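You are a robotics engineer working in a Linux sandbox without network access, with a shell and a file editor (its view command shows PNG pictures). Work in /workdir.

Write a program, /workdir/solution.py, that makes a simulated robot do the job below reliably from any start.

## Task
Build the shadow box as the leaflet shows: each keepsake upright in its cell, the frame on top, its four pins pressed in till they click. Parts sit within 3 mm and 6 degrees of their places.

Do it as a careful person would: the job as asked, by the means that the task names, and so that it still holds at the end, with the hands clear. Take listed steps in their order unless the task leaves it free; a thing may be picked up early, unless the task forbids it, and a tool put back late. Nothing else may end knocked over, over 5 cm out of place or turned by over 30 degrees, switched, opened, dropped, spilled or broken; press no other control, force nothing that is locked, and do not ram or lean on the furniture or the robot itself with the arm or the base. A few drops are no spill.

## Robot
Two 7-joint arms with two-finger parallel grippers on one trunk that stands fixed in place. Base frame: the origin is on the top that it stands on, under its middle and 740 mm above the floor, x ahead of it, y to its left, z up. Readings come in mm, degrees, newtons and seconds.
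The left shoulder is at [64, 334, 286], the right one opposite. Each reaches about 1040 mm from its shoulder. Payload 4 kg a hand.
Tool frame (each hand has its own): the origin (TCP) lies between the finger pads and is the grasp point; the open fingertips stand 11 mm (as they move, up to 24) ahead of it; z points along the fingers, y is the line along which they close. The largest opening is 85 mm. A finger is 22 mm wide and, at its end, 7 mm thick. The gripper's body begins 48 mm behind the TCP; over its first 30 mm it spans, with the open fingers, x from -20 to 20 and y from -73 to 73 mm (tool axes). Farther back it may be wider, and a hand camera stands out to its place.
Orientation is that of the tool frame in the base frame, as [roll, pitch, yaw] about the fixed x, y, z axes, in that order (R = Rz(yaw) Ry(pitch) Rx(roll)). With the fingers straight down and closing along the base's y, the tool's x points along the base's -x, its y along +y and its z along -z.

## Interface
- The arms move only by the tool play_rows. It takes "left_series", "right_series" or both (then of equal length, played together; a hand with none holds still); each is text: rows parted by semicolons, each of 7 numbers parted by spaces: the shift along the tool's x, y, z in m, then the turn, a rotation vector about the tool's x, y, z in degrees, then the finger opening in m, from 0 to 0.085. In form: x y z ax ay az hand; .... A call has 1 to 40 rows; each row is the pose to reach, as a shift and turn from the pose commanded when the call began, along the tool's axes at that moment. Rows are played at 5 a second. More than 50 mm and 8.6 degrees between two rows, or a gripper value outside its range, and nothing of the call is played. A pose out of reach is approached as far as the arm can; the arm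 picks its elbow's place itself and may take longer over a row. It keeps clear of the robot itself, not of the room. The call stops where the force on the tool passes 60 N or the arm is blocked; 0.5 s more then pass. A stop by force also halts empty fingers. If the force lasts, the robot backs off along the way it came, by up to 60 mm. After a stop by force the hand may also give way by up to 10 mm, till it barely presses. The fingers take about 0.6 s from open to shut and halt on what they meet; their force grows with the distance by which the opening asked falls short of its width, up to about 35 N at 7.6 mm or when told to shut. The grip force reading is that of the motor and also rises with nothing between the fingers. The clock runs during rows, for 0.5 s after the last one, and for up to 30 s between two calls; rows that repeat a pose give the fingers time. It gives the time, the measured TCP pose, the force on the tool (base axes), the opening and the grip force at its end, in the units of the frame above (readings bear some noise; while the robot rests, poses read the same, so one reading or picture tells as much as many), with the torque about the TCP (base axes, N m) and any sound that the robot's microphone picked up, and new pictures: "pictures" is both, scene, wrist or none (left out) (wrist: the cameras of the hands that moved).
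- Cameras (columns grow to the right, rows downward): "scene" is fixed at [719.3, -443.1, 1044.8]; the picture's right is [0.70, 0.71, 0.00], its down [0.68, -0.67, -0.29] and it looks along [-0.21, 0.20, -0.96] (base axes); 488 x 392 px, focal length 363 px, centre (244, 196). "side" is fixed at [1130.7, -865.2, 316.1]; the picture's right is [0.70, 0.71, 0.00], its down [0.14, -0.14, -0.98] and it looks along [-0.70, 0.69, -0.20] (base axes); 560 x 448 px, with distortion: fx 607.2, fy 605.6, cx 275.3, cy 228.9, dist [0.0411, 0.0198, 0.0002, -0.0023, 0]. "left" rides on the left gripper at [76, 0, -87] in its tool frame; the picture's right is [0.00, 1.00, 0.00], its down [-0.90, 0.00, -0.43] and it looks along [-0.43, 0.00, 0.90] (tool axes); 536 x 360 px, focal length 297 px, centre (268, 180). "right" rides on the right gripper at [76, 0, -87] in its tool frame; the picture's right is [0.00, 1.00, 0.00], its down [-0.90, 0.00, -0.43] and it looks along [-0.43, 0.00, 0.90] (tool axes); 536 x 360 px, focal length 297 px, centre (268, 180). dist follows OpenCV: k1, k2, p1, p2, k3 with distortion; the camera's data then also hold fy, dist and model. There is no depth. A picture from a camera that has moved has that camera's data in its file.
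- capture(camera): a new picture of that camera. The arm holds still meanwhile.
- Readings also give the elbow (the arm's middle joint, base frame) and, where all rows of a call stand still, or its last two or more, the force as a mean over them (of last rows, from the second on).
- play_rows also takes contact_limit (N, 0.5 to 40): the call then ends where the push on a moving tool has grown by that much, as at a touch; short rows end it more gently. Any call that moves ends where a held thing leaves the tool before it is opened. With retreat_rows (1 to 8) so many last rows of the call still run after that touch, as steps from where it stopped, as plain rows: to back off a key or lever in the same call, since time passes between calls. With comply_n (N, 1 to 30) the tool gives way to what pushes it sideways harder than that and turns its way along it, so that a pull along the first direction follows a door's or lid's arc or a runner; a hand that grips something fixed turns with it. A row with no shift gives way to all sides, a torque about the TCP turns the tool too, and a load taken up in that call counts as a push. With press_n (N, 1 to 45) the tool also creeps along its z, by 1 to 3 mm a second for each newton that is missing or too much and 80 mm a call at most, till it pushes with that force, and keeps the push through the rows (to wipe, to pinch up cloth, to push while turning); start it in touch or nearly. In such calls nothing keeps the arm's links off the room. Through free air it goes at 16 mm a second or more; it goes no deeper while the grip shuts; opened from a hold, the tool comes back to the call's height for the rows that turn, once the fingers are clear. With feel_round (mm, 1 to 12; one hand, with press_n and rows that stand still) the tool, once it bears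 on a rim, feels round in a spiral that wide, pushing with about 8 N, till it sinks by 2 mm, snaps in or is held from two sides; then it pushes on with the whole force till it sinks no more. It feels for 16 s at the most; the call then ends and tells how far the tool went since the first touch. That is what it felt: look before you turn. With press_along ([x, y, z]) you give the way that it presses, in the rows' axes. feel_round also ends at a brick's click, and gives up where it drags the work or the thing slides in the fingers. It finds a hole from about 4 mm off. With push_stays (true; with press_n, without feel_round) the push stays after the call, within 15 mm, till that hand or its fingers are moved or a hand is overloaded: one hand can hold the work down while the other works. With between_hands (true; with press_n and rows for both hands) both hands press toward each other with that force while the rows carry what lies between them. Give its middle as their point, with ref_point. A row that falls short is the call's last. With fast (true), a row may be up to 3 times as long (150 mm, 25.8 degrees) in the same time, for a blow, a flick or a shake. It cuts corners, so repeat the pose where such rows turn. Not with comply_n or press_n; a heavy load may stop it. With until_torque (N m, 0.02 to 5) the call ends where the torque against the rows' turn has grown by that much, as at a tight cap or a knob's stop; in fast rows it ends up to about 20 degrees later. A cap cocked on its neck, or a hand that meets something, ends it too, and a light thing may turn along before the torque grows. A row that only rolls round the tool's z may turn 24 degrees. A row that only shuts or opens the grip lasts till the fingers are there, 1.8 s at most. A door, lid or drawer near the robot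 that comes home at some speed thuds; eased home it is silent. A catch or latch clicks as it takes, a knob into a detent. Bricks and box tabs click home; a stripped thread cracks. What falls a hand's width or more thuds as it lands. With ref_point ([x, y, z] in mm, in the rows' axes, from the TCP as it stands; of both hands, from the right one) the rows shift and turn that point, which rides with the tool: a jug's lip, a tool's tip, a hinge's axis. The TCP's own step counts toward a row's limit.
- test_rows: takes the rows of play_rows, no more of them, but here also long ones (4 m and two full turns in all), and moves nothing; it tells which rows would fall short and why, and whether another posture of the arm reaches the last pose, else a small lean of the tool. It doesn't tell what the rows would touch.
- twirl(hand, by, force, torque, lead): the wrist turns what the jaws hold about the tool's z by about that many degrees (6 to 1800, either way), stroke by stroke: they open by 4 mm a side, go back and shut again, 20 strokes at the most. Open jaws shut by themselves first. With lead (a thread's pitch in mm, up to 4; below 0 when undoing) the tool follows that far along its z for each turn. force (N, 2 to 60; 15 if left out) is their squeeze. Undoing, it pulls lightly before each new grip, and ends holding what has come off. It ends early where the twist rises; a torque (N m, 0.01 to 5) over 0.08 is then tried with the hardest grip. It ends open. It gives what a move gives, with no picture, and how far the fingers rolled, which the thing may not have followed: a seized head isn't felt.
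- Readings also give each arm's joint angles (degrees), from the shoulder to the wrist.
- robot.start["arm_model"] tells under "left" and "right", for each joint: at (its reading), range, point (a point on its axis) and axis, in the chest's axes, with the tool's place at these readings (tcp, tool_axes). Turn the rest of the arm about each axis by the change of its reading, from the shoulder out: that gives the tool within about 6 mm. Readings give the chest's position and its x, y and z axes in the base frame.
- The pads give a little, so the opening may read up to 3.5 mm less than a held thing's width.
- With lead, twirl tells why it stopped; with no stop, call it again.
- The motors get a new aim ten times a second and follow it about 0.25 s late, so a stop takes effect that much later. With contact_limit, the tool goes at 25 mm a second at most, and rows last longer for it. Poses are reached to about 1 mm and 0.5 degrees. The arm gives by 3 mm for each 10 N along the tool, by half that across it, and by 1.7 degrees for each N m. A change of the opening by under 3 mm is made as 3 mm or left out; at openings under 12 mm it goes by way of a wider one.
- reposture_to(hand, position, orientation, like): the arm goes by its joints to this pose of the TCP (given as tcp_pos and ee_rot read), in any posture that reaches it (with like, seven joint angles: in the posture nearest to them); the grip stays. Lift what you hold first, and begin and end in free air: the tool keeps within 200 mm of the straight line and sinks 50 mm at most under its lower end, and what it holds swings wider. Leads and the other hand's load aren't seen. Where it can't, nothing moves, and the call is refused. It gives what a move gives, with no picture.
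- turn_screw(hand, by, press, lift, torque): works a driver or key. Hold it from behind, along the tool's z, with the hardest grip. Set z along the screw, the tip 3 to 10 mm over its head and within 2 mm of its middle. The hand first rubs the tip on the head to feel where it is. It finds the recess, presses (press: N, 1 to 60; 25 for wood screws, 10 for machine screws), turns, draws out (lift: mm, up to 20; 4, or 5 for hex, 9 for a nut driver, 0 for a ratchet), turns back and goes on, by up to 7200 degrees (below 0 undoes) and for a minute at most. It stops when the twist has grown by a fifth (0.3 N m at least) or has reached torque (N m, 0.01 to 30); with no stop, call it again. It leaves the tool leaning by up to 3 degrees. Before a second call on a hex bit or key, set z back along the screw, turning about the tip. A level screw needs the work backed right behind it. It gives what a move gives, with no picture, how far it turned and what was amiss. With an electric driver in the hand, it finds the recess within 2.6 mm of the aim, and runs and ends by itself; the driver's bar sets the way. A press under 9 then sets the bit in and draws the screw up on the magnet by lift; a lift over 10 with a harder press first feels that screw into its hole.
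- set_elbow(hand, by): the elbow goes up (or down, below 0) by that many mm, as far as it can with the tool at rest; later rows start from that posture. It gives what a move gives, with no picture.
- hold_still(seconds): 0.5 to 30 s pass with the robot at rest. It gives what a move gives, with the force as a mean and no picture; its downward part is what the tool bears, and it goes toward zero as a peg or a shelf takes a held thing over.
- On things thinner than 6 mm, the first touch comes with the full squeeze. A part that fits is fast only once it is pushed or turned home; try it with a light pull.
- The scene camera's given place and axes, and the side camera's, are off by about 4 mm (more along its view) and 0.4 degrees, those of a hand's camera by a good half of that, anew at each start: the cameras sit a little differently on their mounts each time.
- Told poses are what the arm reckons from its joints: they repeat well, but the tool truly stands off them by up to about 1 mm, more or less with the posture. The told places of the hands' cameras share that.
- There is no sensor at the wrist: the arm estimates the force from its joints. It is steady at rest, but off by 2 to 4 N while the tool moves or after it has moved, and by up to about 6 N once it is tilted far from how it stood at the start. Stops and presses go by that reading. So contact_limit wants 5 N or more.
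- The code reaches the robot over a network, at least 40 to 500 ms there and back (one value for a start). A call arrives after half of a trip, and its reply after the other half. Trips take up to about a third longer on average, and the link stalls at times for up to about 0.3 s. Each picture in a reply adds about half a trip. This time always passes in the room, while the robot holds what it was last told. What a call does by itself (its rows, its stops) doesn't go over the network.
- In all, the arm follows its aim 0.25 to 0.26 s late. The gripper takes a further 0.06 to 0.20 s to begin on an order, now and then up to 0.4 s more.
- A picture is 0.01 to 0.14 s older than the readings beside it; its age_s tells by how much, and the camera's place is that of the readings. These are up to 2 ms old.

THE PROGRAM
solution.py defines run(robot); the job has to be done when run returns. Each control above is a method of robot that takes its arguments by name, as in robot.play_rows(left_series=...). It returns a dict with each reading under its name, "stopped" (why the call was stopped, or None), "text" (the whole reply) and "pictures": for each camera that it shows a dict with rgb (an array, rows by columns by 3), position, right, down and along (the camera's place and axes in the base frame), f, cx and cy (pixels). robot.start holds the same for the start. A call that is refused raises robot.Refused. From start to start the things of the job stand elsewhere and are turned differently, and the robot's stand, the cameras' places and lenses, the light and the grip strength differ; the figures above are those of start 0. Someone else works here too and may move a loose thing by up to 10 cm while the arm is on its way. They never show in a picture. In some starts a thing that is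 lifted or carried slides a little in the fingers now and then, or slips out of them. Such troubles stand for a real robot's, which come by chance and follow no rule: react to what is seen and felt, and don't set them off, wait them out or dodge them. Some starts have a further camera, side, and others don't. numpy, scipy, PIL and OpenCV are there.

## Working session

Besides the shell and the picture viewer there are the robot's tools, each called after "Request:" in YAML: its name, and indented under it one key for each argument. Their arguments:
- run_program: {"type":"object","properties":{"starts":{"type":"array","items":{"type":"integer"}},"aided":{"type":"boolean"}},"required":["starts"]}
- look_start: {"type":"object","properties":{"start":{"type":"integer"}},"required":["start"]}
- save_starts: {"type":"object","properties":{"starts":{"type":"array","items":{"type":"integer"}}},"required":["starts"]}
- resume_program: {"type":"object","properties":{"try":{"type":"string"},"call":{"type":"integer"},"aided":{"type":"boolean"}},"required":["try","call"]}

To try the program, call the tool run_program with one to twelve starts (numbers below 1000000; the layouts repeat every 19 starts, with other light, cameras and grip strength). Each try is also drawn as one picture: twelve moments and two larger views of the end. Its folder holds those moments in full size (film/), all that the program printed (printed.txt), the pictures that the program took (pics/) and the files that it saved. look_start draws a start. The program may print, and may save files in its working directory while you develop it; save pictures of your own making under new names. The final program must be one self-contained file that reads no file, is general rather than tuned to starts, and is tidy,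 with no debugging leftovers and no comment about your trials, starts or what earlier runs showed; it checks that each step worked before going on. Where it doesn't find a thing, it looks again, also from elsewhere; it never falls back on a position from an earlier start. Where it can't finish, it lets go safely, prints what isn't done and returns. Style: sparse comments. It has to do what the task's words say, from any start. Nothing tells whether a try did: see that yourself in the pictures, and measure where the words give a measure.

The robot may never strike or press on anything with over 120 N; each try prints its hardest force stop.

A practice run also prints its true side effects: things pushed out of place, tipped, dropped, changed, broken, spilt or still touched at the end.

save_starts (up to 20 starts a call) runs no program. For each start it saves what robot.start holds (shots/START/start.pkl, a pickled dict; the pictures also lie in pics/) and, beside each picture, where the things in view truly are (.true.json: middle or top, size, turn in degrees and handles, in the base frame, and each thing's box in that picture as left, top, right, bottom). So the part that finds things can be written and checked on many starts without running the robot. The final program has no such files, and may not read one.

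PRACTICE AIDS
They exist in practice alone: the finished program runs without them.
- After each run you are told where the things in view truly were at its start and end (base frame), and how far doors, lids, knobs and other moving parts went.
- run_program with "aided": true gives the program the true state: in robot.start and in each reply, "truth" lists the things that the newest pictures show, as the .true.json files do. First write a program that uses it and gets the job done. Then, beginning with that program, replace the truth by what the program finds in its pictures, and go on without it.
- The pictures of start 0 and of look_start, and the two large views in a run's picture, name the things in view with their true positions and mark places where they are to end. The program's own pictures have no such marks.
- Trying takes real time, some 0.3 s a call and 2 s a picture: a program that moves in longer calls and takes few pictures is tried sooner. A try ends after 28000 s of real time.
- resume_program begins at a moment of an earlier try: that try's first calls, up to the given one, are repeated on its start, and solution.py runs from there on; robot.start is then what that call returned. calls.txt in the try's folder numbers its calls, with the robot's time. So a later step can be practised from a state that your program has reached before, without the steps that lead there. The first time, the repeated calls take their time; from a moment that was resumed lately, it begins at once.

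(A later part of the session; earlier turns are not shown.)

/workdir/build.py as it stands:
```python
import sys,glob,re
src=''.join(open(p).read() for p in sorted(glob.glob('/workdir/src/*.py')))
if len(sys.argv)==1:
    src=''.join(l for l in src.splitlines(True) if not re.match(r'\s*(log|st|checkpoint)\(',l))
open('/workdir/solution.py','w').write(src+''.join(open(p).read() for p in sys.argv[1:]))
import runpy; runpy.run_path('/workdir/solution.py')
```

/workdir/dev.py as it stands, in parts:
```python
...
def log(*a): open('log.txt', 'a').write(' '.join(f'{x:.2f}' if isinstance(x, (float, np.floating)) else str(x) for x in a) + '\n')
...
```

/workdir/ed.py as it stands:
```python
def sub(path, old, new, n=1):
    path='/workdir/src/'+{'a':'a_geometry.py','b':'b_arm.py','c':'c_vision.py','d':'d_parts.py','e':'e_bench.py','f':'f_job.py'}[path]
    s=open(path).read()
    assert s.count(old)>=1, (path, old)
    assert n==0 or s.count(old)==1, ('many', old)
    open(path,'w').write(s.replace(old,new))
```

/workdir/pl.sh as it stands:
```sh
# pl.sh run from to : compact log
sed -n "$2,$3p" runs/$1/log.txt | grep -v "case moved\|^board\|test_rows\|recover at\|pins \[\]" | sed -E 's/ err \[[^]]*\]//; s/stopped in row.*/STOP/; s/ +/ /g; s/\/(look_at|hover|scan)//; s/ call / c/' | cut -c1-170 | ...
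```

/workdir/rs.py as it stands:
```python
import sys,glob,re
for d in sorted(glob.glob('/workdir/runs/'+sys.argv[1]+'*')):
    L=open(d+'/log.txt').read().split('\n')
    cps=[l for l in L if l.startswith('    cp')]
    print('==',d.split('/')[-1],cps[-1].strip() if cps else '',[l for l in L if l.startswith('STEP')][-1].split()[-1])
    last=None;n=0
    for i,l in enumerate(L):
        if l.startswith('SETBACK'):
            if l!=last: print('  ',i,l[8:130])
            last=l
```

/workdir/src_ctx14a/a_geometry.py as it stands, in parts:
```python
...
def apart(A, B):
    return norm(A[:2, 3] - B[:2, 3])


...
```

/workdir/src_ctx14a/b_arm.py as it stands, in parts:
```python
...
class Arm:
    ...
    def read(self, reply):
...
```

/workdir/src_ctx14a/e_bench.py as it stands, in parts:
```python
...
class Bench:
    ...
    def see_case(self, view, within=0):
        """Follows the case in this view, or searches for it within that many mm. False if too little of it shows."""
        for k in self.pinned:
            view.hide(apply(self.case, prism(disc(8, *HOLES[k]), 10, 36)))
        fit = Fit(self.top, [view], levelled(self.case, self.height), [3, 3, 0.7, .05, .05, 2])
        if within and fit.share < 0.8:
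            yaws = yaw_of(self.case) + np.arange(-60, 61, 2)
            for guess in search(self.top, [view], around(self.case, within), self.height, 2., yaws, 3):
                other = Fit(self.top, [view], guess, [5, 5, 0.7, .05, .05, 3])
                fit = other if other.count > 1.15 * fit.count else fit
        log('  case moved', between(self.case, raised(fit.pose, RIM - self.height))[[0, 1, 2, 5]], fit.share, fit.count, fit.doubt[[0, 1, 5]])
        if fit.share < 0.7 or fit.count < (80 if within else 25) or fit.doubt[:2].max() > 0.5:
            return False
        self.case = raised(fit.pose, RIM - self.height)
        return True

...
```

View /workdir/v/a.png

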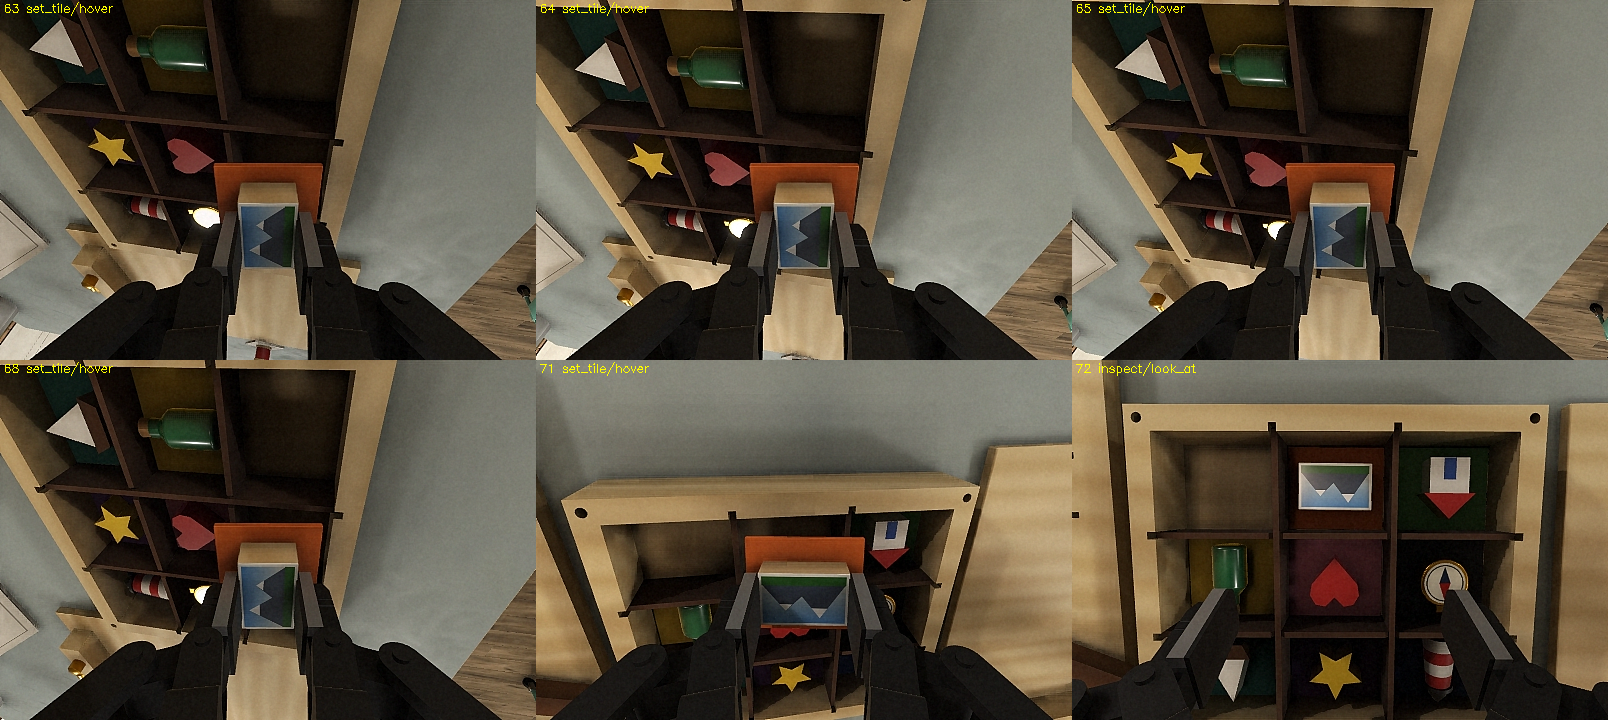

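```bash
cd /workdir; cat > t43.py <<'EOF'
import glob,re
import numpy as np
rows=[]
for d in sorted(glob.glob('runs/08[58]*')+glob.glob('runs/090*')+glob.glob('runs/065*')):
    L=open(d+'/log.txt').read().split('\n'); who=''
    for i,l in enumerate(L):
        if l.startswith('    #'): who=l.split()[1]
        if 'case moved' in l:
            v=[float(x) for x in re.findall(r'-?\d+\.?\d*(?:e-?\d+)?',l)]
            if len(v)==9 and v[4]>=0.7 and v[5]>=25 and max(v[6:8])<=0.5: rows.append((d[5:],i,who,v,L[i+1][:100]))
print(len(rows))
for r in rows:
    v=r[3]
    if max(v[6:8])>0.3 or v[4]<0.8: print(r[0],r[1],r[2][:14],v[:2],v[4:8],r[4][:14].strip(), re.findall(r'F \[.*?\]',r[4]))
EOF
python3 t43.py | cut -c1-170 | head -70
```

```text
1732
065_start72 165 inspect/look_a [-2.96, 1.13] [1.0, 70.0, 0.21, 0.38] rests [ 0. []
065_start72 201 set_tile/hover [-0.17, -0.83] [0.78, 94.56, 0.1, 0.12] entered at ['F [ 2.7 -1.9  2.3]']
065_start72 231 set_tile/hover [0.3, 0.43] [0.91, 65.86, 0.38, 0.06] entered at ['F [-0.8  0.   0.9]']
065_start73 175 look_at_case/l [-0.15, 0.38] [0.7, 126.72, 0.09, 0.05] #45 regain []
065_start73 177 regain_case/lo [-0.06, 0.36] [0.73, 147.15, 0.08, 0.06] #46 look_a []
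065_start73 201 regain_case/lo [-0.01, 0.06] [0.73, 146.87, 0.08, 0.06] #52 look_a []
065_start74 231 inspect/look_a [-2.69, 1.5] [1.0, 70.0, 0.19, 0.37] rests [ 0. - []
065_start74 261 inspect/look_a [2.7, 1.73] [0.99, 68.54, 0.2, 0.34] rests [ 0. []
065_start74 287 set_tile/hover [-0.78, 0.38] [0.85, 75.0, 0.35, 0.05] entered at ['F [ 2.  -0.8  0.5]']
065_start74 407 press_pin/hove [-0.65, -0.44] [1.0, 36.0, 0.13, 0.32] pressed 6.8 ['F [-0.8  0.   5.2]']
065_start76 178 inspect/look_a [-2.94, 1.88] [1.0, 72.0, 0.19, 0.37] rests [-0. []
065_start76 216 inspect/look_a [2.27, 0.16] [1.0, 71.0, 0.2, 0.36] rests [-0. - []
065_start76 242 set_tile/hover [-0.51, -0.21] [0.86, 76.36, 0.33, 0.05] entered at ['F [ 0.8 -0.5 -0.2]']
065_start76 370 press_pin/hove [-0.29, -1.27] [1.0, 35.0, 0.14, 0.37] pressed 11. ['F [-0.5  0.5 11.9]']
065_start79 177 inspect/look_a [-2.09, 0.89] [1.0, 68.0, 0.19, 0.36] rests [ 0. []
065_start79 210 inspect/look_a [4.13, 1.58] [1.0, 64.0, 0.21, 0.35] rests [ 0. []
065_start80 182 inspect/look_a [-2.2, 1.63] [1.0, 71.0, 0.19, 0.35] rests [ 0. []
065_start80 228 inspect/look_a [1.27, 2.44] [1.0, 68.0, 0.21, 0.34] rests [ 0. - []
065_start80 254 set_tile/hover [-0.75, 0.34] [0.82, 68.77, 0.31, 0.05] entered at ['F [-0.2  0.3 -0.6]']
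065_start81 232 set_tile/hover [0.18, -0.03] [0.78, 103.83, 0.05, 0.07] entered at ['F [-0.1 -1.4  1.7]']
065_start81 237 inspect/look_a [-3.42, 2.12] [1.0, 69.0, 0.2, 0.34] rests [ 0. []
065_start81 267 inspect/look_a [3.35, 3.34] [1.0, 71.0, 0.2, 0.33] rests [-0. []
065_start81 298 set_tile/hover [-0.12, -0.26] [0.89, 74.46, 0.34, 0.06] entered at ['F [ 0.5 -0.7  0.1]']
065_start82 195 inspect/look_a [-1.59, 0.78] [1.0, 71.0, 0.19, 0.36] rests [ 0. - []
065_start82 228 inspect/look_a [3.41, 0.48] [1.0, 72.0, 0.21, 0.36] rests [ 0. []
065_start82 293 fit_frame/hove [-0.11, -0.31] [0.73, 68.16, 0.05, 0.08] down at [ 5 ['F [0.1 1.9 2.4]']
065_start82 309 fit_frame/hove [0.58, -0.13] [0.71, 65.62, 0.06, 0.08] down at [ 5 ['F [0.2 1.8 2.8]']
065_start83 130 set_tile/hover [-0.23, -0.16] [0.75, 88.37, 0.06, 0.11] entered at ['F [-2.2  2.3  2.8]']
065_start83 135 set_tile/hover [-2.64, 1.08] [0.75, 78.58, 0.07, 0.1] entered at ['F [-0.7  0.9 -0.4]']
065_start83 185 inspect/look_a [-0.04, -0.62] [1.0, 69.0, 0.18, 0.33] rests [ -4.7 []
065_start83 222 inspect/look_a [-3.31, 2.25] [1.0, 70.0, 0.2, 0.36] rests [-0. - []
065_start83 283 inspect/look_a [3.94, 2.08] [1.0, 69.0, 0.2, 0.32] rests [ 0. - []
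065_start83 309 set_tile/hover [0.52, 0.38] [0.98, 69.25, 0.33, 0.06] entered at ['F [0.4 0.8 0.5]']
065_start83 324 set_tile/hover [0.34, -0.56] [0.76, 96.86, 0.07, 0.18] entered at ['F [0.3 0.9 0.5]']
065_start83 440 press_pin/hove [0.32, 1.05] [1.0, 32.0, 0.15, 0.36] pressed 5.4 ['F [-1.8  0.9  4.3]']
085_start84 190 set_tile/hover [0.17, -0.24] [0.77, 71.12, 0.06, 0.07] entered at ['F [0.8 0.1 0.2]']
085_start84 194 inspect/look_a [1.8, 1.17] [1.0, 69.0, 0.21, 0.34] rests [ 0. - []
085_start84 225 set_tile/hover [0.22, -0.04] [0.85, 74.04, 0.32, 0.05] entered at ['F [-0.1  0.6 -0.4]']
085_start84 390 press_pin/hove [0.41, -0.66] [0.97, 34.0, 0.13, 0.34] pressed 6.2 ['F [1.5 1.7 4.6]']
085_start85 195 set_tile/hover [-0.0, -1.03] [0.71, 64.9, 0.06, 0.07] entered at ['F [-0.9 -0.1 -0.8]']
085_start85 199 inspect/look_a [3.36, 0.94] [1.0, 69.0, 0.21, 0.34] rests [ 0. []
085_start85 225 set_tile/hover [-0.33, -1.16] [0.88, 77.32, 0.31, 0.05] entered at ['F [-1.7  0.9 -1.4]']
085_start85 242 set_tile/hover [0.19, 0.08] [0.72, 103.03, 0.08, 0.24] entered at ['F [ 1.   1.8 -3.4]']
085_start85 378 press_pin/hove [-0.05, 0.61] [1.0, 35.0, 0.15, 0.39] pressed 10. ['F [-1.5  0.6  8.7]']
085_start86 150 set_tile/hover [0.17, -1.03] [0.72, 108.65, 0.08, 0.21] entered at ['F [ 0.8 -0.6 -1.5]']
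085_start86 169 inspect/look_a [-1.98, 2.1] [1.0, 71.0, 0.21, 0.38] rests [ 0. - []
085_start86 225 inspect/look_a [2.63, 2.06] [1.0, 67.0, 0.21, 0.35] rests [-0. - []
085_start87 151 inspect/look_a [2.75, 1.02] [1.0, 75.0, 0.4, 0.17] rests [ 0. []
085_start87 295 inspect/look_a [2.6, 1.06] [1.0, 72.0, 0.18, 0.35] rests [ 0. []
085_start88 315 inspect/look_a [3.97, 2.66] [1.0, 70.0, 0.2, 0.36] rests [ 0. []
085_start89 189 inspect/look_a [-3.09, 0.67] [1.0, 71.0, 0.2, 0.37] rests [-0. []
085_start89 236 inspect/look_a [3.27, 1.56] [1.0, 65.0, 0.21, 0.35] rests [ 0. []
085_start90 126 inspect/look_a [1.06, 2.2] [1.0, 77.0, 0.42, 0.15] rests [ 0. []
085_start90 140 set_tile/hover [0.53, -0.38] [0.75, 96.52, 0.08, 0.07] entered at ['F [ 0.8 -0.8 -0.4]']
085_start90 162 inspect/look_a [-1.48, 1.92] [1.0, 71.0, 0.19, 0.37] rests [ 0. []
085_start90 258 inspect/look_a [0.57, -3.96] [1.0, 72.0, 0.41, 0.19] rests [ 0. - []
085_start91 168 inspect/look_a [-2.76, 0.94] [1.0, 69.0, 0.21, 0.36] rests [-0. - []
085_start92 107 set_tile/hover [-0.87, -0.97] [0.77, 99.07, 0.06, 0.1] entered at ['F [0.9 1.3 1.6]']
085_start92 194 inspect/look_a [-1.11, 4.17] [1.0, 70.0, 0.19, 0.37] rests [ 0. []
085_start92 230 inspect/look_a [2.63, 0.81] [1.0, 71.0, 0.21, 0.36] rests [ 0. - []
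085_start94 148 inspect/look_a [0.92, 4.58] [1.0, 72.0, 0.41, 0.16] rests [-0. - []
085_start94 254 inspect/look_a [1.73, -2.93] [0.99, 69.63, 0.41, 0.18] rests [ 0. []
085_start95 120 set_tile/hover [1.54, -0.22] [0.77, 81.6, 0.06, 0.08] entered at ['F [-1.6  3.3  0.4]']
085_start95 180 inspect/look_a [-3.13, 0.16] [1.0, 70.0, 0.2, 0.36] rests [ 0. []
085_start95 228 inspect/look_a [1.73, 1.42] [1.0, 70.0, 0.2, 0.35] rests [ 0. []
085_start95 254 set_tile/hover [-1.64, -0.06] [0.9, 78.92, 0.32, 0.05] entered at ['F [ 1.1 -3.5 -1.6]']
085_start95 278 set_tile/hover [-0.1, 0.79] [0.76, 78.72, 0.07, 0.09] entered at ['F [-0.6 -4.1  1. ]']
085_start95 382 press_pin/hove [-0.23, -0.48] [0.97, 36.0, 0.14, 0.36] pressed 6.5 ['F [ 0.8 -2.   3. ]']
088_start100 186 inspect/look_a [-2.18, 1.96] [1.0, 71.0, 0.19, 0.36] rests [ 0. - []
```

```bash
cd /workdir; cat > e41.py <<'EOF'
from ed import sub
sub('e', '''        if fit.share < 0.7 or fit.count < (80 if within else 25) or fit.doubt[:2].max() > 0.5:
            return False
''', '''        share = 0.7 if within or apart(fit.pose, self.case) < 4 else 0.85
        if fit.share < share or fit.count < (80 if within else 25) or fit.doubt[:2].max() > 0.5:
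            return False
''')
EOF
python3 e41.py; python3 build.py dev.py; rm -rf src_ctx14a; cp -r src src_ctx14a
```

```text
(no output)
```

Request:
run_program:
  starts: [116,117,118,119,120,121,122,123,124,125,126,127]

```text
start 116: the program ran to its end; ended at 711 s after 343 calls; force stops 0; side effects: none; picture: runs/093_start116/film.png
truly, at the start (base frame, mm): keepsake case middle [515.0, -172.0, 18.0], turned -82.0 degrees; lighthouse tile middle [248.0, -205.0, 19.0], turned -3.0 degrees; star tile middle [333.0, -128.0, 17.0], turned 0.0 degrees; boat tile middle [163.0, -282.0, 18.0], turned 3.0 degrees; compass tile middle [116.0, -83.0, 15.0], turned 39.0 degrees; heart tile middle [329.0, -305.0, 18.0], turned -169.0 degrees; bottle tile middle [181.0, 17.0, 10.0], turned -6.0 degrees; house tile middle [247.0, -320.0, 18.0], turned 38.0 degrees; photo tile middle [333.0, -205.0, 17.0], turned -3.0 degrees; spool tile middle [163.0, -205.0, 20.0], turned 0.0 degrees; long divider middle [758.0, -328.0, 17.0], turned 2.0 degrees; short divider middle [755.0, -262.0, 17.0], turned 2.0 degrees; long divider middle [756.0, -295.0, 17.0], turned 2.0 degrees; short divider middle [754.0, -229.0, 17.0], turned 2.0 degrees; glazed frame middle [749.0, -118.0, 20.0], turned 2.0 degrees; corner pin middle [112.0, -220.0, 6.0], turned -160.0 degrees
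truly, at the end (base frame, mm): 
the lighthouse: it was not gripped
the lighthouse: it was not gripped
the lighthouse: it is no longer where it was
the lighthouse: it was not gripped
the lighthouse: it was not gripped
the lighthouse: it was not gripped
the lighthouse: it was not gripped
the lighthouse: it was not gripped
Not done: the lighthouse, the star, the boat, the compass, the heart, the bottle, the house, the photo, the spool, the frame, a pin, a pin, a pin, a pin

start 117: the program ran to its end; ended at 1231 s after 672 calls; force stops 0; side effects: none; picture: runs/093_start117/film.png
truly, at the start (base frame, mm): keepsake case middle [497.0, -237.0, 18.0], turned -7.0 degrees; lighthouse tile middle [248.0, -205.0, 19.0], turned -3.0 degrees; star tile middle [333.0, -128.0, 17.0], turned 0.0 degrees; boat tile middle [163.0, -282.0, 18.0], turned 3.0 degrees; compass tile middle [113.0, -130.0, 15.0], turned 41.0 degrees; heart tile middle [335.0, -316.0, 18.0], turned 1.0 degrees; bottle tile middle [152.0, 10.0, 10.0], turned 28.0 degrees; house tile middle [248.0, -282.0, 18.0], turned 1.0 degrees; photo tile middle [333.0, -205.0, 17.0], turned -3.0 degrees; spool tile middle [163.0, -205.0, 20.0], turned 0.0 degrees; long divider middle [747.0, -343.0, 17.0], turned 0.0 degrees; short divider middle [747.0, -277.0, 17.0], turned 0.0 degrees; long divider middle [747.0, -310.0, 17.0], turned 0.0 degrees; short divider middle [747.0, -244.0, 17.0], turned 0.0 degrees; glazed frame middle [749.0, -95.0, 20.0], turned -1.0 degrees; corner pin middle [193.0, -129.0, 14.0], turned -35.0 degrees
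truly, at the end (base frame, mm): keepsake case middle [503.0, -222.0, 18.0], turned -6.0 degrees; lighthouse tile middle [450.0, -164.0, 17.0], turned -6.0 degrees; star tile middle [508.0, -171.0, 15.0], turned -6.0 degrees; boat tile middle [566.0, -177.0, 16.0], turned -6.0 degrees; compass tile middle [444.0, -215.0, 15.0], turned -7.0 degrees; heart tile middle [503.0, -221.0, 16.0], turned -6.0 degrees; bottle tile middle [560.0, -227.0, 16.0], turned -7.0 degrees; house tile middle [439.0, -265.0, 16.0], turned -5.0 degrees; photo tile middle [497.0, -271.0, 15.0], turned -7.0 degrees; spool tile middle [555.0, -278.0, 18.0], turned 174.0 degrees; long divider middle [505.0, -196.0, 19.0], turned -6.0 degrees; short divider middle [532.0, -224.0, 19.0], turned 84.0 degrees; long divider middle [500.0, -247.0, 19.0], turned -6.0 degrees; short divider middle [473.0, -218.0, 19.0], turned 84.0 degrees; glazed frame middle [503.0, -222.0, 41.0], turned -6.0 degrees; corner pin middle [604.0, -151.0, 44.0], turned -56.0 degrees
a pin: something is in the way of the fingers
a pin: it slipped out of the fingers
The shadow box is built.

start 118: the program ran to its end; ended at 1898 s after 926 calls; force stops 0; side effects: sb pin1 on the floor; picture: runs/093_start118/film.png
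truly, at the start (base frame, mm): keepsake case middle [494.0, -288.0, 18.0], turned 0.0 degrees; lighthouse tile middle [248.0, -205.0, 19.0], turned -3.0 degrees; star tile middle [503.0, -97.0, 9.0], turned -178.0 degrees; boat tile middle [177.0, -282.0, 18.0], turned 97.0 degrees; compass tile middle [147.0, -110.0, 17.0], turned -112.0 degrees; heart tile middle [342.0, -300.0, 18.0], turned 28.0 degrees; bottle tile middle [195.0, 38.0, 10.0], turned 129.0 degrees; house tile middle [248.0, -282.0, 18.0], turned 1.0 degrees; photo tile middle [333.0, -205.0, 17.0], turned -3.0 degrees; spool tile middle [163.0, -205.0, 20.0], turned 0.0 degrees; long divider middle [736.0, -318.0, 17.0], turned -1.0 degrees; short divider middle [737.0, -252.0, 17.0], turned -1.0 degrees; long divider middle [736.0, -285.0, 17.0], turned -1.0 degrees; short divider middle [737.0, -219.0, 17.0], turned -1.0 degrees; glazed frame middle [740.0, -108.0, 20.0], turned -1.0 degrees; corner pin middle [217.0, -76.0, 15.0], turned 33.0 degrees
truly, at the end (base frame, mm): keepsake case middle [498.0, -291.0, 18.0], turned 3.0 degrees; lighthouse tile middle [436.0, -243.0, 17.0], turned 3.0 degrees; star tile middle [495.0, -240.0, 15.0], turned 3.0 degrees; boat tile middle [553.0, -237.0, 16.0], turned 3.0 degrees; compass tile middle [438.0, -293.0, 15.0], turned 3.0 degrees; heart tile middle [497.0, -290.0, 16.0], turned 3.0 degrees; bottle tile middle [556.0, -288.0, 16.0], turned 3.0 degrees; house tile middle [442.0, -345.0, 16.0], turned 4.0 degrees; photo tile middle [500.0, -341.0, 15.0], turned 2.0 degrees; spool tile middle [559.0, -337.0, 18.0], turned 2.0 degrees; long divider middle [500.0, -316.0, 19.0], turned 3.0 degrees; short divider middle [527.0, -289.0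, 19.0], turned -87.0 degrees; long divider middle [496.0, -265.0, 19.0], turned 3.0 degrees; short divider middle [468.0, -292.0, 19.0], turned -87.0 degrees; glazed frame middle [498.0, -291.0, 41.0], turned 4.0 degrees; corner pin middle [401.0, -215.0, 44.0], turned -80.0 degrees
the star: it slipped out of the fingers
a pin: it is not in its hole
a pin: no loose pin is to be seen
a pin: no loose pin is to be seen
a pin: no loose pin is to be seen
a pin: no loose pin is to be seen
a pin: no loose pin is to be seen
a pin: no loose pin is to be seen
a pin: no loose pin is to be seen
Not done: a pin

start 119: the program ran to its end; ended at 1173 s after 706 calls; force stops 0; side effects: none; picture: runs/093_start119/film.png
truly, at the start (base frame, mm): keepsake case middle [496.0, -219.0, 18.0], turned -1.0 degrees; lighthouse tile middle [248.0, -205.0, 19.0], turned -3.0 degrees; star tile middle [333.0, -128.0, 17.0], turned 0.0 degrees; boat tile middle [165.0, -299.0, 18.0], turned 103.0 degrees; compass tile middle [138.0, -103.0, 17.0], turned -22.0 degrees; heart tile middle [333.0, -282.0, 18.0], turned 2.0 degrees; bottle tile middle [248.0, -128.0, 18.0], turned -2.0 degrees; house tile middle [248.0, -282.0, 18.0], turned 1.0 degrees; photo tile middle [333.0, -205.0, 17.0], turned -3.0 degrees; spool tile middle [117.0, -198.0, 19.0], turned 38.0 degrees; long divider middle [751.0, -328.0, 17.0], turned 1.0 degrees; short divider middle [750.0, -262.0, 17.0], turned 1.0 degrees; long divider middle [750.0, -295.0, 17.0], turned 1.0 degrees; short divider middle [749.0, -229.0, 17.0], turned 1.0 degrees; glazed frame middle [747.0, -118.0, 20.0], turned 1.0 degrees; corner pin middle [182.0, -238.0, 15.0], turned -174.0 degrees
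truly, at the end (base frame, mm): keepsake case middle [514.0, -211.0, 18.0], turned -1.0 degrees; lighthouse tile middle [456.0, -160.0, 17.0], turned -1.0 degrees; star tile middle [514.0, -161.0, 15.0], turned 0.0 degrees; boat tile middle [572.0, -162.0, 16.0], turned -1.0 degrees; compass tile middle [455.0, -210.0, 15.0], turned -1.0 degrees; heart tile middle [514.0, -210.0, 16.0], turned -1.0 degrees; bottle tile middle [572.0, -212.0, 16.0], turned -1.0 degrees; house tile middle [455.0, -260.0, 16.0], turned -1.0 degrees; photo tile middle [513.0, -261.0, 15.0], turned 0.0 degrees; spool tile middle [572.0, -263.0, 18.0], turned -1.0 degrees; long divider middle [514.0, -236.0, 19.0], turned -1.0 degrees; short divider middle [543.0, -211.0, 19.0], turned 89.0 degrees; long divider middle [514.0, -186.0, 19.0], turned -1.0 degrees; short divider middle [485.0, -211.0, 19.0], turned 89.0 degrees; glazed frame middle [514.0, -211.0, 41.0], turned -1.0 degrees; corner pin middle [608.0, -131.0, 44.0], turned -34.0 degrees
The shadow box is built.

start 120: the program ran to its end; ended at 1508 s after 815 calls; force stops 0; side effects: none; picture: runs/093_start120/film.png
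truly, at the start (base frame, mm): keepsake case middle [555.0, -192.0, 18.0], turned 0.0 degrees; lighthouse tile middle [298.0, -205.0, 19.0], turned -3.0 degrees; star tile middle [414.0, -114.0, 17.0], turned 106.0 degrees; boat tile middle [191.0, -311.0, 18.0], turned -146.0 degrees; compass tile middle [274.0, -107.0, 17.0], turned 112.0 degrees; heart tile middle [383.0, -282.0, 18.0], turned 2.0 degrees; bottle tile middle [297.0, 30.0, 10.0], turned 70.0 degrees; house tile middle [298.0, -282.0, 18.0], turned 1.0 degrees; photo tile middle [409.0, -203.0, 17.0], turned -97.0 degrees; spool tile middle [193.0, -168.0, 20.0], turned 180.0 degrees; long divider middle [785.0, -331.0, 17.0], turned 0.0 degrees; short divider middle [785.0, -265.0, 17.0], turned 0.0 degrees; long divider middle [785.0, -298.0, 17.0], turned 0.0 degrees; short divider middle [785.0, -232.0, 17.0], turned 0.0 degrees; glazed frame middle [785.0, -121.0, 20.0], turned 0.0 degrees; corner pin middle [223.0, -52.0, 27.0], turned -90.0 degrees
truly, at the end (base frame, mm): keepsake case middle [562.0, -179.0, 18.0], turned 2.0 degrees; lighthouse tile middle [501.0, -131.0, 17.0], turned 1.0 degrees; star tile middle [560.0, -129.0, 15.0], turned 2.0 degrees; boat tile middle [618.0, -128.0, 16.0], turned 2.0 degrees; compass tile middle [503.0, -182.0, 15.0], turned 2.0 degrees; heart tile middle [562.0, -179.0, 16.0], turned 2.0 degrees; bottle tile middle [620.0, -178.0, 16.0], turned 2.0 degrees; house tile middle [505.0, -231.0, 16.0], turned 2.0 degrees; photo tile middle [563.0, -230.0, 15.0], turned 3.0 degrees; spool tile middle [621.0, -228.0, 18.0], turned 2.0 degrees; long divider middle [562.0, -205.0, 19.0], turned 2.0 degrees; short divider middle [591.0, -178.0,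 19.0], turned 92.0 degrees; long divider middle [561.0, -154.0, 19.0], turned 2.0 degrees; short divider middle [532.0, -180.0, 19.0], turned 92.0 degrees; glazed frame middle [562.0, -179.0, 41.0], turned 2.0 degrees; corner pin middle [652.0, -96.0, 44.0], turned -25.0 degrees
the bottle: it was not gripped
a pin: the right hand did not get where it was sent
a pin: something is in the way of the fingers
a pin: it is not in its hole
The shadow box is built.

start 121: the program ran to its end; ended at 1087 s after 580 calls; force stops 0; side effects: none; picture: runs/093_start121/film.png
truly, at the start (base frame, mm): keepsake case middle [548.0, -195.0, 18.0], turned -1.0 degrees; lighthouse tile middle [298.0, -205.0, 19.0], turned -3.0 degrees; star tile middle [383.0, -128.0, 17.0], turned 0.0 degrees; boat tile middle [165.0, -293.0, 16.0], turned 51.0 degrees; compass tile middle [286.0, -117.0, 17.0], turned -38.0 degrees; heart tile middle [376.0, -319.0, 17.0], turned -148.0 degrees; bottle tile middle [190.0, 20.0, 10.0], turned -96.0 degrees; house tile middle [298.0, -282.0, 18.0], turned 1.0 degrees; photo tile middle [383.0, -205.0, 17.0], turned -3.0 degrees; spool tile middle [213.0, -205.0, 20.0], turned 0.0 degrees; long divider middle [792.0, -317.0, 17.0], turned -1.0 degrees; short divider middle [793.0, -251.0, 17.0], turned -1.0 degrees; long divider middle [793.0, -284.0, 17.0], turned -1.0 degrees; short divider middle [794.0, -218.0, 17.0], turned -1.0 degrees; glazed frame middle [795.0, -107.0, 20.0], turned -1.0 degrees; corner pin middle [157.0, -179.0, 7.0], turned 142.0 degrees
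truly, at the end (base frame, mm): keepsake case middle [543.0, -177.0, 18.0], turned -2.0 degrees; lighthouse tile middle [487.0, -126.0, 17.0], turned -2.0 degrees; star tile middle [545.0, -127.0, 15.0], turned -1.0 degrees; boat tile middle [603.0, -129.0, 16.0], turned -1.0 degrees; compass tile middle [485.0, -176.0, 15.0], turned -1.0 degrees; heart tile middle [543.0, -177.0, 16.0], turned -2.0 degrees; bottle tile middle [602.0, -179.0, 16.0], turned -2.0 degrees; house tile middle [484.0, -227.0, 16.0], turned -2.0 degrees; photo tile middle [542.0, -229.0, 15.0], turned -2.0 degrees; spool tile middle [601.0, -229.0, 18.0], turned -2.0 degrees; long divider middle [543.0, -203.0, 19.0], turned -2.0 degrees; short divider middle [514.0, -176.0, 19.0], turned 88.0 degrees; long divider middle [544.0, -152.0, 19.0], turned -2.0 degrees; short divider middle [572.0, -178.0, 19.0], turned 88.0 degrees; glazed frame middle [544.0, -177.0, 41.0], turned -2.0 degrees; corner pin middle [448.0, -256.0, 44.0], turned -104.0 degrees
The shadow box is built.

start 122: the program ran to its end; ended at 1255 s after 675 calls; force stops 0; side effects: none; picture: runs/093_start122/film.png
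truly, at the start (base frame, mm): keepsake case middle [502.0, -207.0, 18.0], turned 0.0 degrees; lighthouse tile middle [248.0, -205.0, 19.0], turned -3.0 degrees; star tile middle [333.0, -128.0, 17.0], turned 0.0 degrees; boat tile middle [156.0, -320.0, 17.0], turned -69.0 degrees; compass tile middle [127.0, -122.0, 17.0], turned -111.0 degrees; heart tile middle [340.0, -316.0, 18.0], turned -57.0 degrees; bottle tile middle [248.0, -128.0, 18.0], turned -2.0 degrees; house tile middle [248.0, -282.0, 18.0], turned 1.0 degrees; photo tile middle [333.0, -205.0, 17.0], turned -3.0 degrees; spool tile middle [137.0, -237.0, 20.0], turned 154.0 degrees; long divider middle [737.0, -330.0, 17.0], turned 1.0 degrees; short divider middle [736.0, -264.0, 17.0], turned 1.0 degrees; long divider middle [737.0, -297.0, 17.0], turned 1.0 degrees; short divider middle [735.0, -231.0, 17.0], turned 1.0 degrees; glazed frame middle [733.0, -121.0, 20.0], turned 1.0 degrees; corner pin middle [195.0, -157.0, 15.0], turned -56.0 degrees
truly, at the end (base frame, mm): keepsake case middle [507.0, -189.0, 18.0], turned 0.0 degrees; lighthouse tile middle [449.0, -138.0, 17.0], turned 0.0 degrees; star tile middle [507.0, -138.0, 15.0], turned 1.0 degrees; boat tile middle [565.0, -138.0, 16.0], turned 0.0 degrees; compass tile middle [449.0, -189.0, 15.0], turned 1.0 degrees; heart tile middle [507.0, -188.0, 16.0], turned 0.0 degrees; bottle tile middle [565.0, -188.0, 16.0], turned -1.0 degrees; house tile middle [449.0, -239.0, 16.0], turned 0.0 degrees; photo tile middle [507.0, -239.0, 15.0], turned 0.0 degrees; spool tile middle [565.0, -238.0, 18.0], turned -180.0 degrees; long divider middle [507.0, -214.0, 19.0], turned 0.0 degrees; short divider middle [536.0, -188.0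, 19.0], turned 90.0 degrees; long divider middle [507.0, -163.0, 19.0], turned 0.0 degrees; short divider middle [478.0, -188.0, 19.0], turned 90.0 degrees; glazed frame middle [507.0, -188.0, 41.0], turned 0.0 degrees; corner pin middle [600.0, -107.0, 44.0], turned -99.0 degrees
The shadow box is built.

start 123: the program ran to its end; ended at 1167 s after 602 calls; force stops 0; side effects: sb spool broken; picture: runs/093_start123/film.png
truly, at the start (base frame, mm): keepsake case middle [495.0, -182.0, 18.0], turned 0.0 degrees; lighthouse tile middle [248.0, -205.0, 19.0], turned -3.0 degrees; star tile middle [333.0, -128.0, 17.0], turned 0.0 degrees; boat tile middle [163.0, -282.0, 18.0], turned 3.0 degrees; compass tile middle [109.0, -102.0, 14.0], turned 163.0 degrees; heart tile middle [333.0, -282.0, 18.0], turned 2.0 degrees; bottle tile middle [248.0, -128.0, 18.0], turned -2.0 degrees; house tile middle [238.0, -310.0, 18.0], turned -111.0 degrees; photo tile middle [333.0, -205.0, 17.0], turned -3.0 degrees; spool tile middle [137.0, -215.0, 20.0], turned 173.0 degrees; long divider middle [755.0, -319.0, 17.0], turned 2.0 degrees; short divider middle [753.0, -254.0, 17.0], turned 2.0 degrees; long divider middle [754.0, -286.0, 17.0], turned 2.0 degrees; short divider middle [752.0, -221.0, 17.0], turned 2.0 degrees; glazed frame middle [748.0, -110.0, 20.0], turned 2.0 degrees; corner pin middle [186.0, -108.0, 15.0], turned 176.0 degrees
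truly, at the end (base frame, mm): keepsake case middle [499.0, -177.0, 18.0], turned 0.0 degrees; lighthouse tile middle [440.0, -126.0, 17.0], turned 0.0 degrees; star tile middle [499.0, -126.0, 15.0], turned 0.0 degrees; boat tile middle [556.0, -126.0, 16.0], turned 0.0 degrees; compass tile middle [440.0, -176.0, 15.0], turned 0.0 degrees; heart tile middle [499.0, -176.0, 16.0], turned 0.0 degrees; bottle tile middle [559.0, -176.0, 16.0], turned 0.0 degrees; house tile middle [441.0, -227.0, 16.0], turned 0.0 degrees; photo tile middle [499.0, -228.0, 15.0], turned 2.0 degrees; spool tile middle [138.0, -217.0, 20.0], turned 172.0 degrees; long divider middle [499.0, -202.0, 19.0], turned 0.0 degrees; short divider middle [528.0, -177.0, 19.0], turned 90.0 degrees; long divider middle [499.0, -151.0, 19.0], turned 0.0 degrees; short divider middle [469.0, -177.0, 19.0], turned 90.0 degrees; glazed frame middle [748.0, -110.0, 20.0], turned 2.0 degrees; corner pin middle [185.0, -112.0, 15.0], turned -96.0 degrees
the spool: it was not gripped
the spool: it was not gripped
the spool: it was not gripped
the spool: it was not gripped
the spool: it slipped out of the fingers
the spool: it was not gripped
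the spool: it was not gripped
the spool: something is in the way of the fingers
Not done: the spool, the frame, a pin, a pin, a pin, a pin

start 124: the program ran to its end; ended at 1352 s after 700 calls; force stops 0; side effects: none; picture: runs/093_start124/film.png
truly, at the start (base frame, mm): keepsake case middle [558.0, -199.0, 18.0], turned 2.0 degrees; lighthouse tile middle [298.0, -205.0, 19.0], turned -3.0 degrees; star tile middle [408.0, -109.0, 17.0], turned 2.0 degrees; boat tile middle [170.0, -310.0, 17.0], turned -41.0 degrees; compass tile middle [177.0, -126.0, 17.0], turned 118.0 degrees; heart tile middle [383.0, -258.0, 18.0], turned 116.0 degrees; bottle tile middle [166.0, -25.0, 16.0], turned -22.0 degrees; house tile middle [292.0, -307.0, 18.0], turned 106.0 degrees; photo tile middle [405.0, -173.0, 17.0], turned 176.0 degrees; spool tile middle [283.0, -128.0, 20.0], turned -137.0 degrees; long divider middle [796.0, -339.0, 17.0], turned 0.0 degrees; short divider middle [796.0, -273.0, 17.0], turned 0.0 degrees; long divider middle [796.0, -306.0, 17.0], turned 0.0 degrees; short divider middle [796.0, -240.0, 17.0], turned 0.0 degrees; glazed frame middle [796.0, -129.0, 20.0], turned 0.0 degrees; corner pin middle [225.0, -191.0, 15.0], turned 56.0 degrees
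truly, at the end (base frame, mm): keepsake case middle [576.0, -189.0, 18.0], turned 4.0 degrees; lighthouse tile middle [514.0, -143.0, 17.0], turned 3.0 degrees; star tile middle [573.0, -138.0, 15.0], turned 5.0 degrees; boat tile middle [631.0, -135.0, 16.0], turned 4.0 degrees; compass tile middle [518.0, -193.0, 15.0], turned 4.0 degrees; heart tile middle [575.0, -189.0, 16.0], turned 4.0 degrees; bottle tile middle [634.0, -185.0, 16.0], turned 3.0 degrees; house tile middle [521.0, -243.0, 16.0], turned 4.0 degrees; photo tile middle [580.0, -240.0, 15.0], turned 4.0 degrees; spool tile middle [637.0, -236.0, 18.0], turned 4.0 degrees; long divider middle [578.0, -214.0, 19.0], turned 4.0 degrees; short divider middle [605.0, -187.0, 19.0], turned -86.0 degrees; long divider middle [574.0, -164.0, 19.0], turned 4.0 degrees; short divider middle [547.0, -191.0, 19.0], turned -86.0 degrees; glazed frame middle [576.0, -189.0, 41.0], turned 4.0 degrees; corner pin middle [674.0, -264.0, 44.0], turned -52.0 degrees
the compass: it does not lie flat in its cell
the spool: it slipped out of the fingers
The shadow box is built.

start 125: the program ran to its end; ended at 1507 s after 767 calls; force stops 0; side effects: none; picture: runs/093_start125/film.png
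truly, at the start (base frame, mm): keepsake case middle [505.0, -208.0, 18.0], turned 100.0 degrees; lighthouse tile middle [248.0, -205.0, 19.0], turned -3.0 degrees; star tile middle [333.0, -128.0, 17.0], turned 0.0 degrees; boat tile middle [163.0, -282.0, 18.0], turned 3.0 degrees; compass tile middle [112.0, -105.0, 15.0], turned 57.0 degrees; heart tile middle [333.0, -282.0, 18.0], turned 2.0 degrees; bottle tile middle [248.0, -128.0, 18.0], turned -2.0 degrees; house tile middle [248.0, -282.0, 18.0], turned 1.0 degrees; photo tile middle [333.0, -205.0, 17.0], turned -3.0 degrees; spool tile middle [163.0, -205.0, 20.0], turned 0.0 degrees; long divider middle [739.0, -339.0, 17.0], turned -2.0 degrees; short divider middle [742.0, -273.0, 17.0], turned -2.0 degrees; long divider middle [741.0, -306.0, 17.0], turned -2.0 degrees; short divider middle [744.0, -240.0, 17.0], turned -2.0 degrees; glazed frame middle [748.0, -129.0, 20.0], turned -2.0 degrees; corner pin middle [119.0, -52.0, 9.0], turned 153.0 degrees
truly, at the end (base frame, mm): keepsake case middle [491.0, -184.0, 18.0], turned 100.0 degrees; lighthouse tile middle [451.0, -251.0, 17.0], turned 99.0 degrees; star tile middle [442.0, -193.0, 15.0], turned 100.0 degrees; boat tile middle [432.0, -135.0, 16.0], turned 100.0 degrees; compass tile middle [502.0, -242.0, 15.0], turned 101.0 degrees; heart tile middle [492.0, -184.0, 16.0], turned 99.0 degrees; bottle tile middle [482.0, -126.0, 16.0], turned 99.0 degrees; house tile middle [551.0, -233.0, 16.0], turned 100.0 degrees; photo tile middle [542.0, -175.0, 15.0], turned 99.0 degrees; spool tile middle [531.0, -118.0, 18.0], turned 100.0 degrees; long divider middle [517.0, -180.0, 19.0], turned -80.0 degrees; short divider middle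 [486.0, -155.0, 19.0], turned 10.0 degrees; long divider middle [467.0, -188.0, 19.0], turned -80.0 degrees; short divider middle [497.0, -213.0, 19.0], turned -170.0 degrees; glazed frame middle [492.0, -184.0, 41.0], turned -80.0 degrees; corner pin middle [587.0, -262.0, 45.0], turned -169.0 degrees
the lighthouse: it does not sit in the fingers as it should
the bottle: it slipped out of the fingers
the frame: it slipped out of the fingers
a pin: something is in the way of the fingers
The shadow box is built.

start 126: the program ran to its end; ended at 1461 s after 684 calls; force stops 0; side effects: none; picture: runs/093_start126/film.png
truly, at the start (base frame, mm): keepsake case middle [505.0, -192.0, 18.0], turned 0.0 degrees; lighthouse tile middle [248.0, -205.0, 19.0], turned -3.0 degrees; star tile middle [439.0, -56.0, 9.0], turned -87.0 degrees; boat tile middle [163.0, -282.0, 18.0], turned 3.0 degrees; compass tile middle [163.0, -128.0, 17.0], turned -1.0 degrees; heart tile middle [345.0, -307.0, 18.0], turned 80.0 degrees; bottle tile middle [236.0, 45.0, 10.0], turned 83.0 degrees; house tile middle [248.0, -282.0, 18.0], turned 1.0 degrees; photo tile middle [351.0, -174.0, 17.0], turned 128.0 degrees; spool tile middle [163.0, -205.0, 20.0], turned 0.0 degrees; long divider middle [746.0, -339.0, 17.0], turned 0.0 degrees; short divider middle [746.0, -273.0, 17.0], turned 0.0 degrees; long divider middle [746.0, -306.0, 17.0], turned 0.0 degrees; short divider middle [746.0, -240.0, 17.0], turned 0.0 degrees; glazed frame middle [752.0, -101.0, 20.0], turned -14.0 degrees; corner pin middle [123.0, -63.0, 10.0], turned -178.0 degrees
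truly, at the end (base frame, mm): keepsake case middle [509.0, -197.0, 18.0], turned 0.0 degrees; lighthouse tile middle [452.0, -146.0, 17.0], turned -1.0 degrees; star tile middle [509.0, -146.0, 15.0], turned 0.0 degrees; boat tile middle [568.0, -147.0, 16.0], turned 0.0 degrees; compass tile middle [451.0, -196.0, 15.0], turned 0.0 degrees; heart tile middle [510.0, -196.0, 16.0], turned 0.0 degrees; bottle tile middle [568.0, -197.0, 16.0], turned -1.0 degrees; house tile middle [451.0, -247.0, 16.0], turned -1.0 degrees; photo tile middle [509.0, -247.0, 15.0], turned 0.0 degrees; spool tile middle [567.0, -247.0, 18.0], turned 0.0 degrees; long divider middle [509.0, -222.0, 19.0], turned 0.0 degrees; short divider middle [538.0, -197.0, 19.0], turned -90.0 degrees; long divider middle [509.0, -171.0, 19.0], turned 0.0 degrees; short divider middle [480.0, -196.0, 19.0], turned 90.0 degrees; glazed frame middle [510.0, -197.0, 41.0], turned 0.0 degrees; corner pin middle [417.0, -115.0, 44.0], turned -25.0 degrees
a pin: it slipped out of the fingers
The shadow box is built.

start 127: the program ran to its end; ended at 1440 s after 830 calls; force stops 0; side effects: none; picture: runs/093_start127/film.png
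truly, at the start (base frame, mm): keepsake case middle [497.0, -186.0, 18.0], turned -4.0 degrees; lighthouse tile middle [248.0, -205.0, 19.0], turned -3.0 degrees; star tile middle [333.0, -128.0, 17.0], turned 0.0 degrees; boat tile middle [155.0, -295.0, 18.0], turned 30.0 degrees; compass tile middle [105.0, -78.0, 14.0], turned 24.0 degrees; heart tile middle [333.0, -282.0, 18.0], turned 2.0 degrees; bottle tile middle [209.0, 47.0, 10.0], turned -91.0 degrees; house tile middle [248.0, -282.0, 18.0], turned 1.0 degrees; photo tile middle [333.0, -205.0, 17.0], turned -3.0 degrees; spool tile middle [163.0, -205.0, 20.0], turned 0.0 degrees; long divider middle [752.0, -331.0, 17.0], turned 3.0 degrees; short divider middle [749.0, -265.0, 17.0], turned 3.0 degrees; long divider middle [750.0, -298.0, 17.0], turned 3.0 degrees; short divider middle [747.0, -232.0, 17.0], turned 3.0 degrees; glazed frame middle [741.0, -121.0, 20.0], turned 3.0 degrees; corner pin middle [168.0, -84.0, 15.0], turned -102.0 degrees
truly, at the end (base frame, mm): keepsake case middle [491.0, -166.0, 18.0], turned 7.0 degrees; lighthouse tile middle [426.0, -122.0, 17.0], turned 6.0 degrees; star tile middle [486.0, -116.0, 15.0], turned 7.0 degrees; boat tile middle [544.0, -108.0, 16.0], turned 6.0 degrees; compass tile middle [433.0, -173.0, 15.0], turned 6.0 degrees; heart tile middle [492.0, -165.0, 16.0], turned 7.0 degrees; bottle tile middle [549.0, -160.0, 16.0], turned 6.0 degrees; house tile middle [439.0, -223.0, 16.0], turned 7.0 degrees; photo tile middle [497.0, -216.0, 15.0], turned 8.0 degrees; spool tile middle [556.0, -209.0, 18.0], turned 7.0 degrees; long divider middle [494.0, -191.0, 19.0], turned 7.0 degrees; short divider middle [520.0, -162.0, 19.0],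 turned 97.0 degrees; long divider middle [488.0, -141.0, 19.0], turned 7.0 degrees; short divider middle [462.0, -169.0, 19.0], turned 97.0 degrees; glazed frame middle [491.0, -166.0, 41.0], turned 7.0 degrees; corner pin middle [389.0, -96.0, 44.0], turned 5.0 degrees
the spool: it is no longer where it was
the spool: something is in the way of the fingers
a pin: it cannot be brought to a hole
The shadow box is built.
```

```bash
cd /workdir; python3 rs.py 093; n=$(grep -n "cp 14 " runs/093_start116/log.txt | head -1 | cut -d: -f1); ./pl.sh 093_start116 $n $((n+90))
```

```text
== 093_start116 cp 14 call 147 661.20
   105 the lighthouse it was not gripped 
   132 the lighthouse it is no longer where it was 
   149 the lighthouse it was not gripped 
== 093_start117 cp 0 call 670 1105.20
   382 a pin something is in the way of the fingers 
   395 a pin it slipped out of the fingers 
== 093_start118 cp 1 call 630 1836.90
   137 the star it slipped out of the fingers 
   461 a pin it is not in its hole 
   492 a pin no loose pin is to be seen 
== 093_start119 cp 0 call 704 1068.20
== 093_start120 cp 0 call 813 1360.90
   201 the bottle it was not gripped 
   317 a pin the right hand did not get where it was sent 
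   367 a pin something is in the way of the fingers 
   458 a pin it is not in its hole 
== 093_start121 cp 0 call 578 961.10
== 093_start122 cp 0 call 673 1093.70
== 093_start123 cp 6 call 335 1067.10
   238 the spool it was not gripped 
   313 the spool it slipped out of the fingers 
   343 the spool it was not gripped 
   400 the spool something is in the way of the fingers 
== 093_start124 cp 0 call 698 1188.40
   167 the compass it does not lie flat in its cell 
   292 the spool it slipped out of the fingers 
== 093_start125 cp 0 call 765 1358.70
   114 the lighthouse it does not sit in the fingers as it should 
   223 the bottle it slipped out of the fingers 
   310 the frame it slipped out of the fingers 
   362 a pin something is in the way of the fingers 
== 093_start126 cp 0 call 682 1336.10
   361 a pin it slipped out of the fingers 
== 093_start127 cp 0 call 828 1404.40
   272 the spool it is no longer where it was 
   295 the spool something is in the way of the fingers 
   588 a pin it cannot be brought to a hole 
 cp 14 c147
STEP the lighthouse 292.70
 located [ 246.7 -204.4 8.7 -3.3 0.2] 0.83
 plan left 1.40 0.25 19
 #30 see_tile l c154 seen [ 247.4 -206.2 9.2 -3. 0.5] 0.88
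 gripped at [ 247.2 -210.5 36.8] F [-1.4 -0.7 3.4] w 17.60 
SETBACK the lighthouse it was not gripped 
STEP the lighthouse 326.90
 located None 0
 #31 look_at_case r c168 located [ 331.6 -218.4 8.9 -3. 0. ] 0.08
 #32 locate r c171 located [ 246. -204.4 8. -7.7 2.1] 0.55
 plan left 1.41 0.25 19
 #33 see_tile l c177 seen [ 249.7 -202.6 2.6 -7. 7.8] 0.70
 gripped at [ 248.5 -209.7 37. ] F [-1.9 1. 1.3] w 17.60 
SETBACK the lighthouse it was not gripped 
STEP the lighthouse 377.90
 located None 0
 #34 look_at_case r c190 located [ 308.1 -217.5 9.1 -2.6 0. ] 0.11
 #35 locate r c193 located [ 247.5 -204.8 8. -9.1 2. ] 0.55
 plan left 4.37 2.25 19
 #36 see_tile l c199 seen [ 229.5 -167.9 10.9 -100.3 1.5] 0.03
SETBACK the lighthouse it is no longer where it was 
STEP the lighthouse 415.50
 located None 0
 #37 look_at_case r c206 located [ 308.4 -217.1 9.1 -3.6 0. ] 0.08
 #38 locate r c209 located [ 243.1 -116.7 7.5 -10.9 2.9] 0.52
 #39 bring_near r c212 relay 4.61 1.33 [[264.0, -186.0, 8.0], [262.0, -226.0, 8.0], [228.0, -204.0, 8.0], [228.0, -248.0, 8.0]]
 plan left 1.33 0.00 19
 #40 see_tile l c218 seen [ 247.3 -113.6 2.2 -10. 5.5] 0.79
 gripped at [ 244. -126.2 35.4] F [-1.1 0.8 2.1] w 17.90 
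SETBACK the lighthouse it was not gripped 
STEP the lighthouse 469.90
 located None 0
 #41 look_at_case r c231 located [ 312.3 -221.4 9. 86.8 0. ] 0.08
 #42 locate r c234 located [ 243. -117. 7.7 -10.8 2.8] 0.49
 #43 bring_near r c237 relay 5.41 1.14 [[264.0, -186.0, 8.0], [270.0, -250.0, 8.0], [242.0, -220.0, 8.0], [174.0, -116.0, 8.0]]
 plan left 1.26 0.00 19
 #44 see_tile l c244 seen [ 245. -121.2 2.6 -11.1 6.5] 0.80
 gripped at [ 244.1 -125.1 35.5] F [-1.9 -0.1 0.8] w 17.60 
SETBACK the lighthouse it was not gripped 
STEP the lighthouse 526.20
 located None 0
 #45 look_at_case r c258 located [ 312.3 -221.4 9. 86.9 0. ] 0.08
 #46 locate r c261 located [ 243.1 -116.9 7.6 -11. 2.9] 0.53
 #47 bring_near r c264 relay 6.50 1.22 [[264.0, -185.0, 8.0], [262.0, -225.0, 8.0], [228.0, -203.0, 8.0], [231.0, -249.0, 8.0]]
 plan right 1.72 1.00 19
 #48 see_tile r c268 seen [ 244. -123.6 4.3 -11.1 2.8] 0.86
 gripped at [ 244.4 -117.6 37.7] F [-0.1 0.5 1.5] w 17.60 
SETBACK the lighthouse it was not gripped 
STEP the lighthouse 576.00
 located None 0
 #49 look_at_case r c278
```

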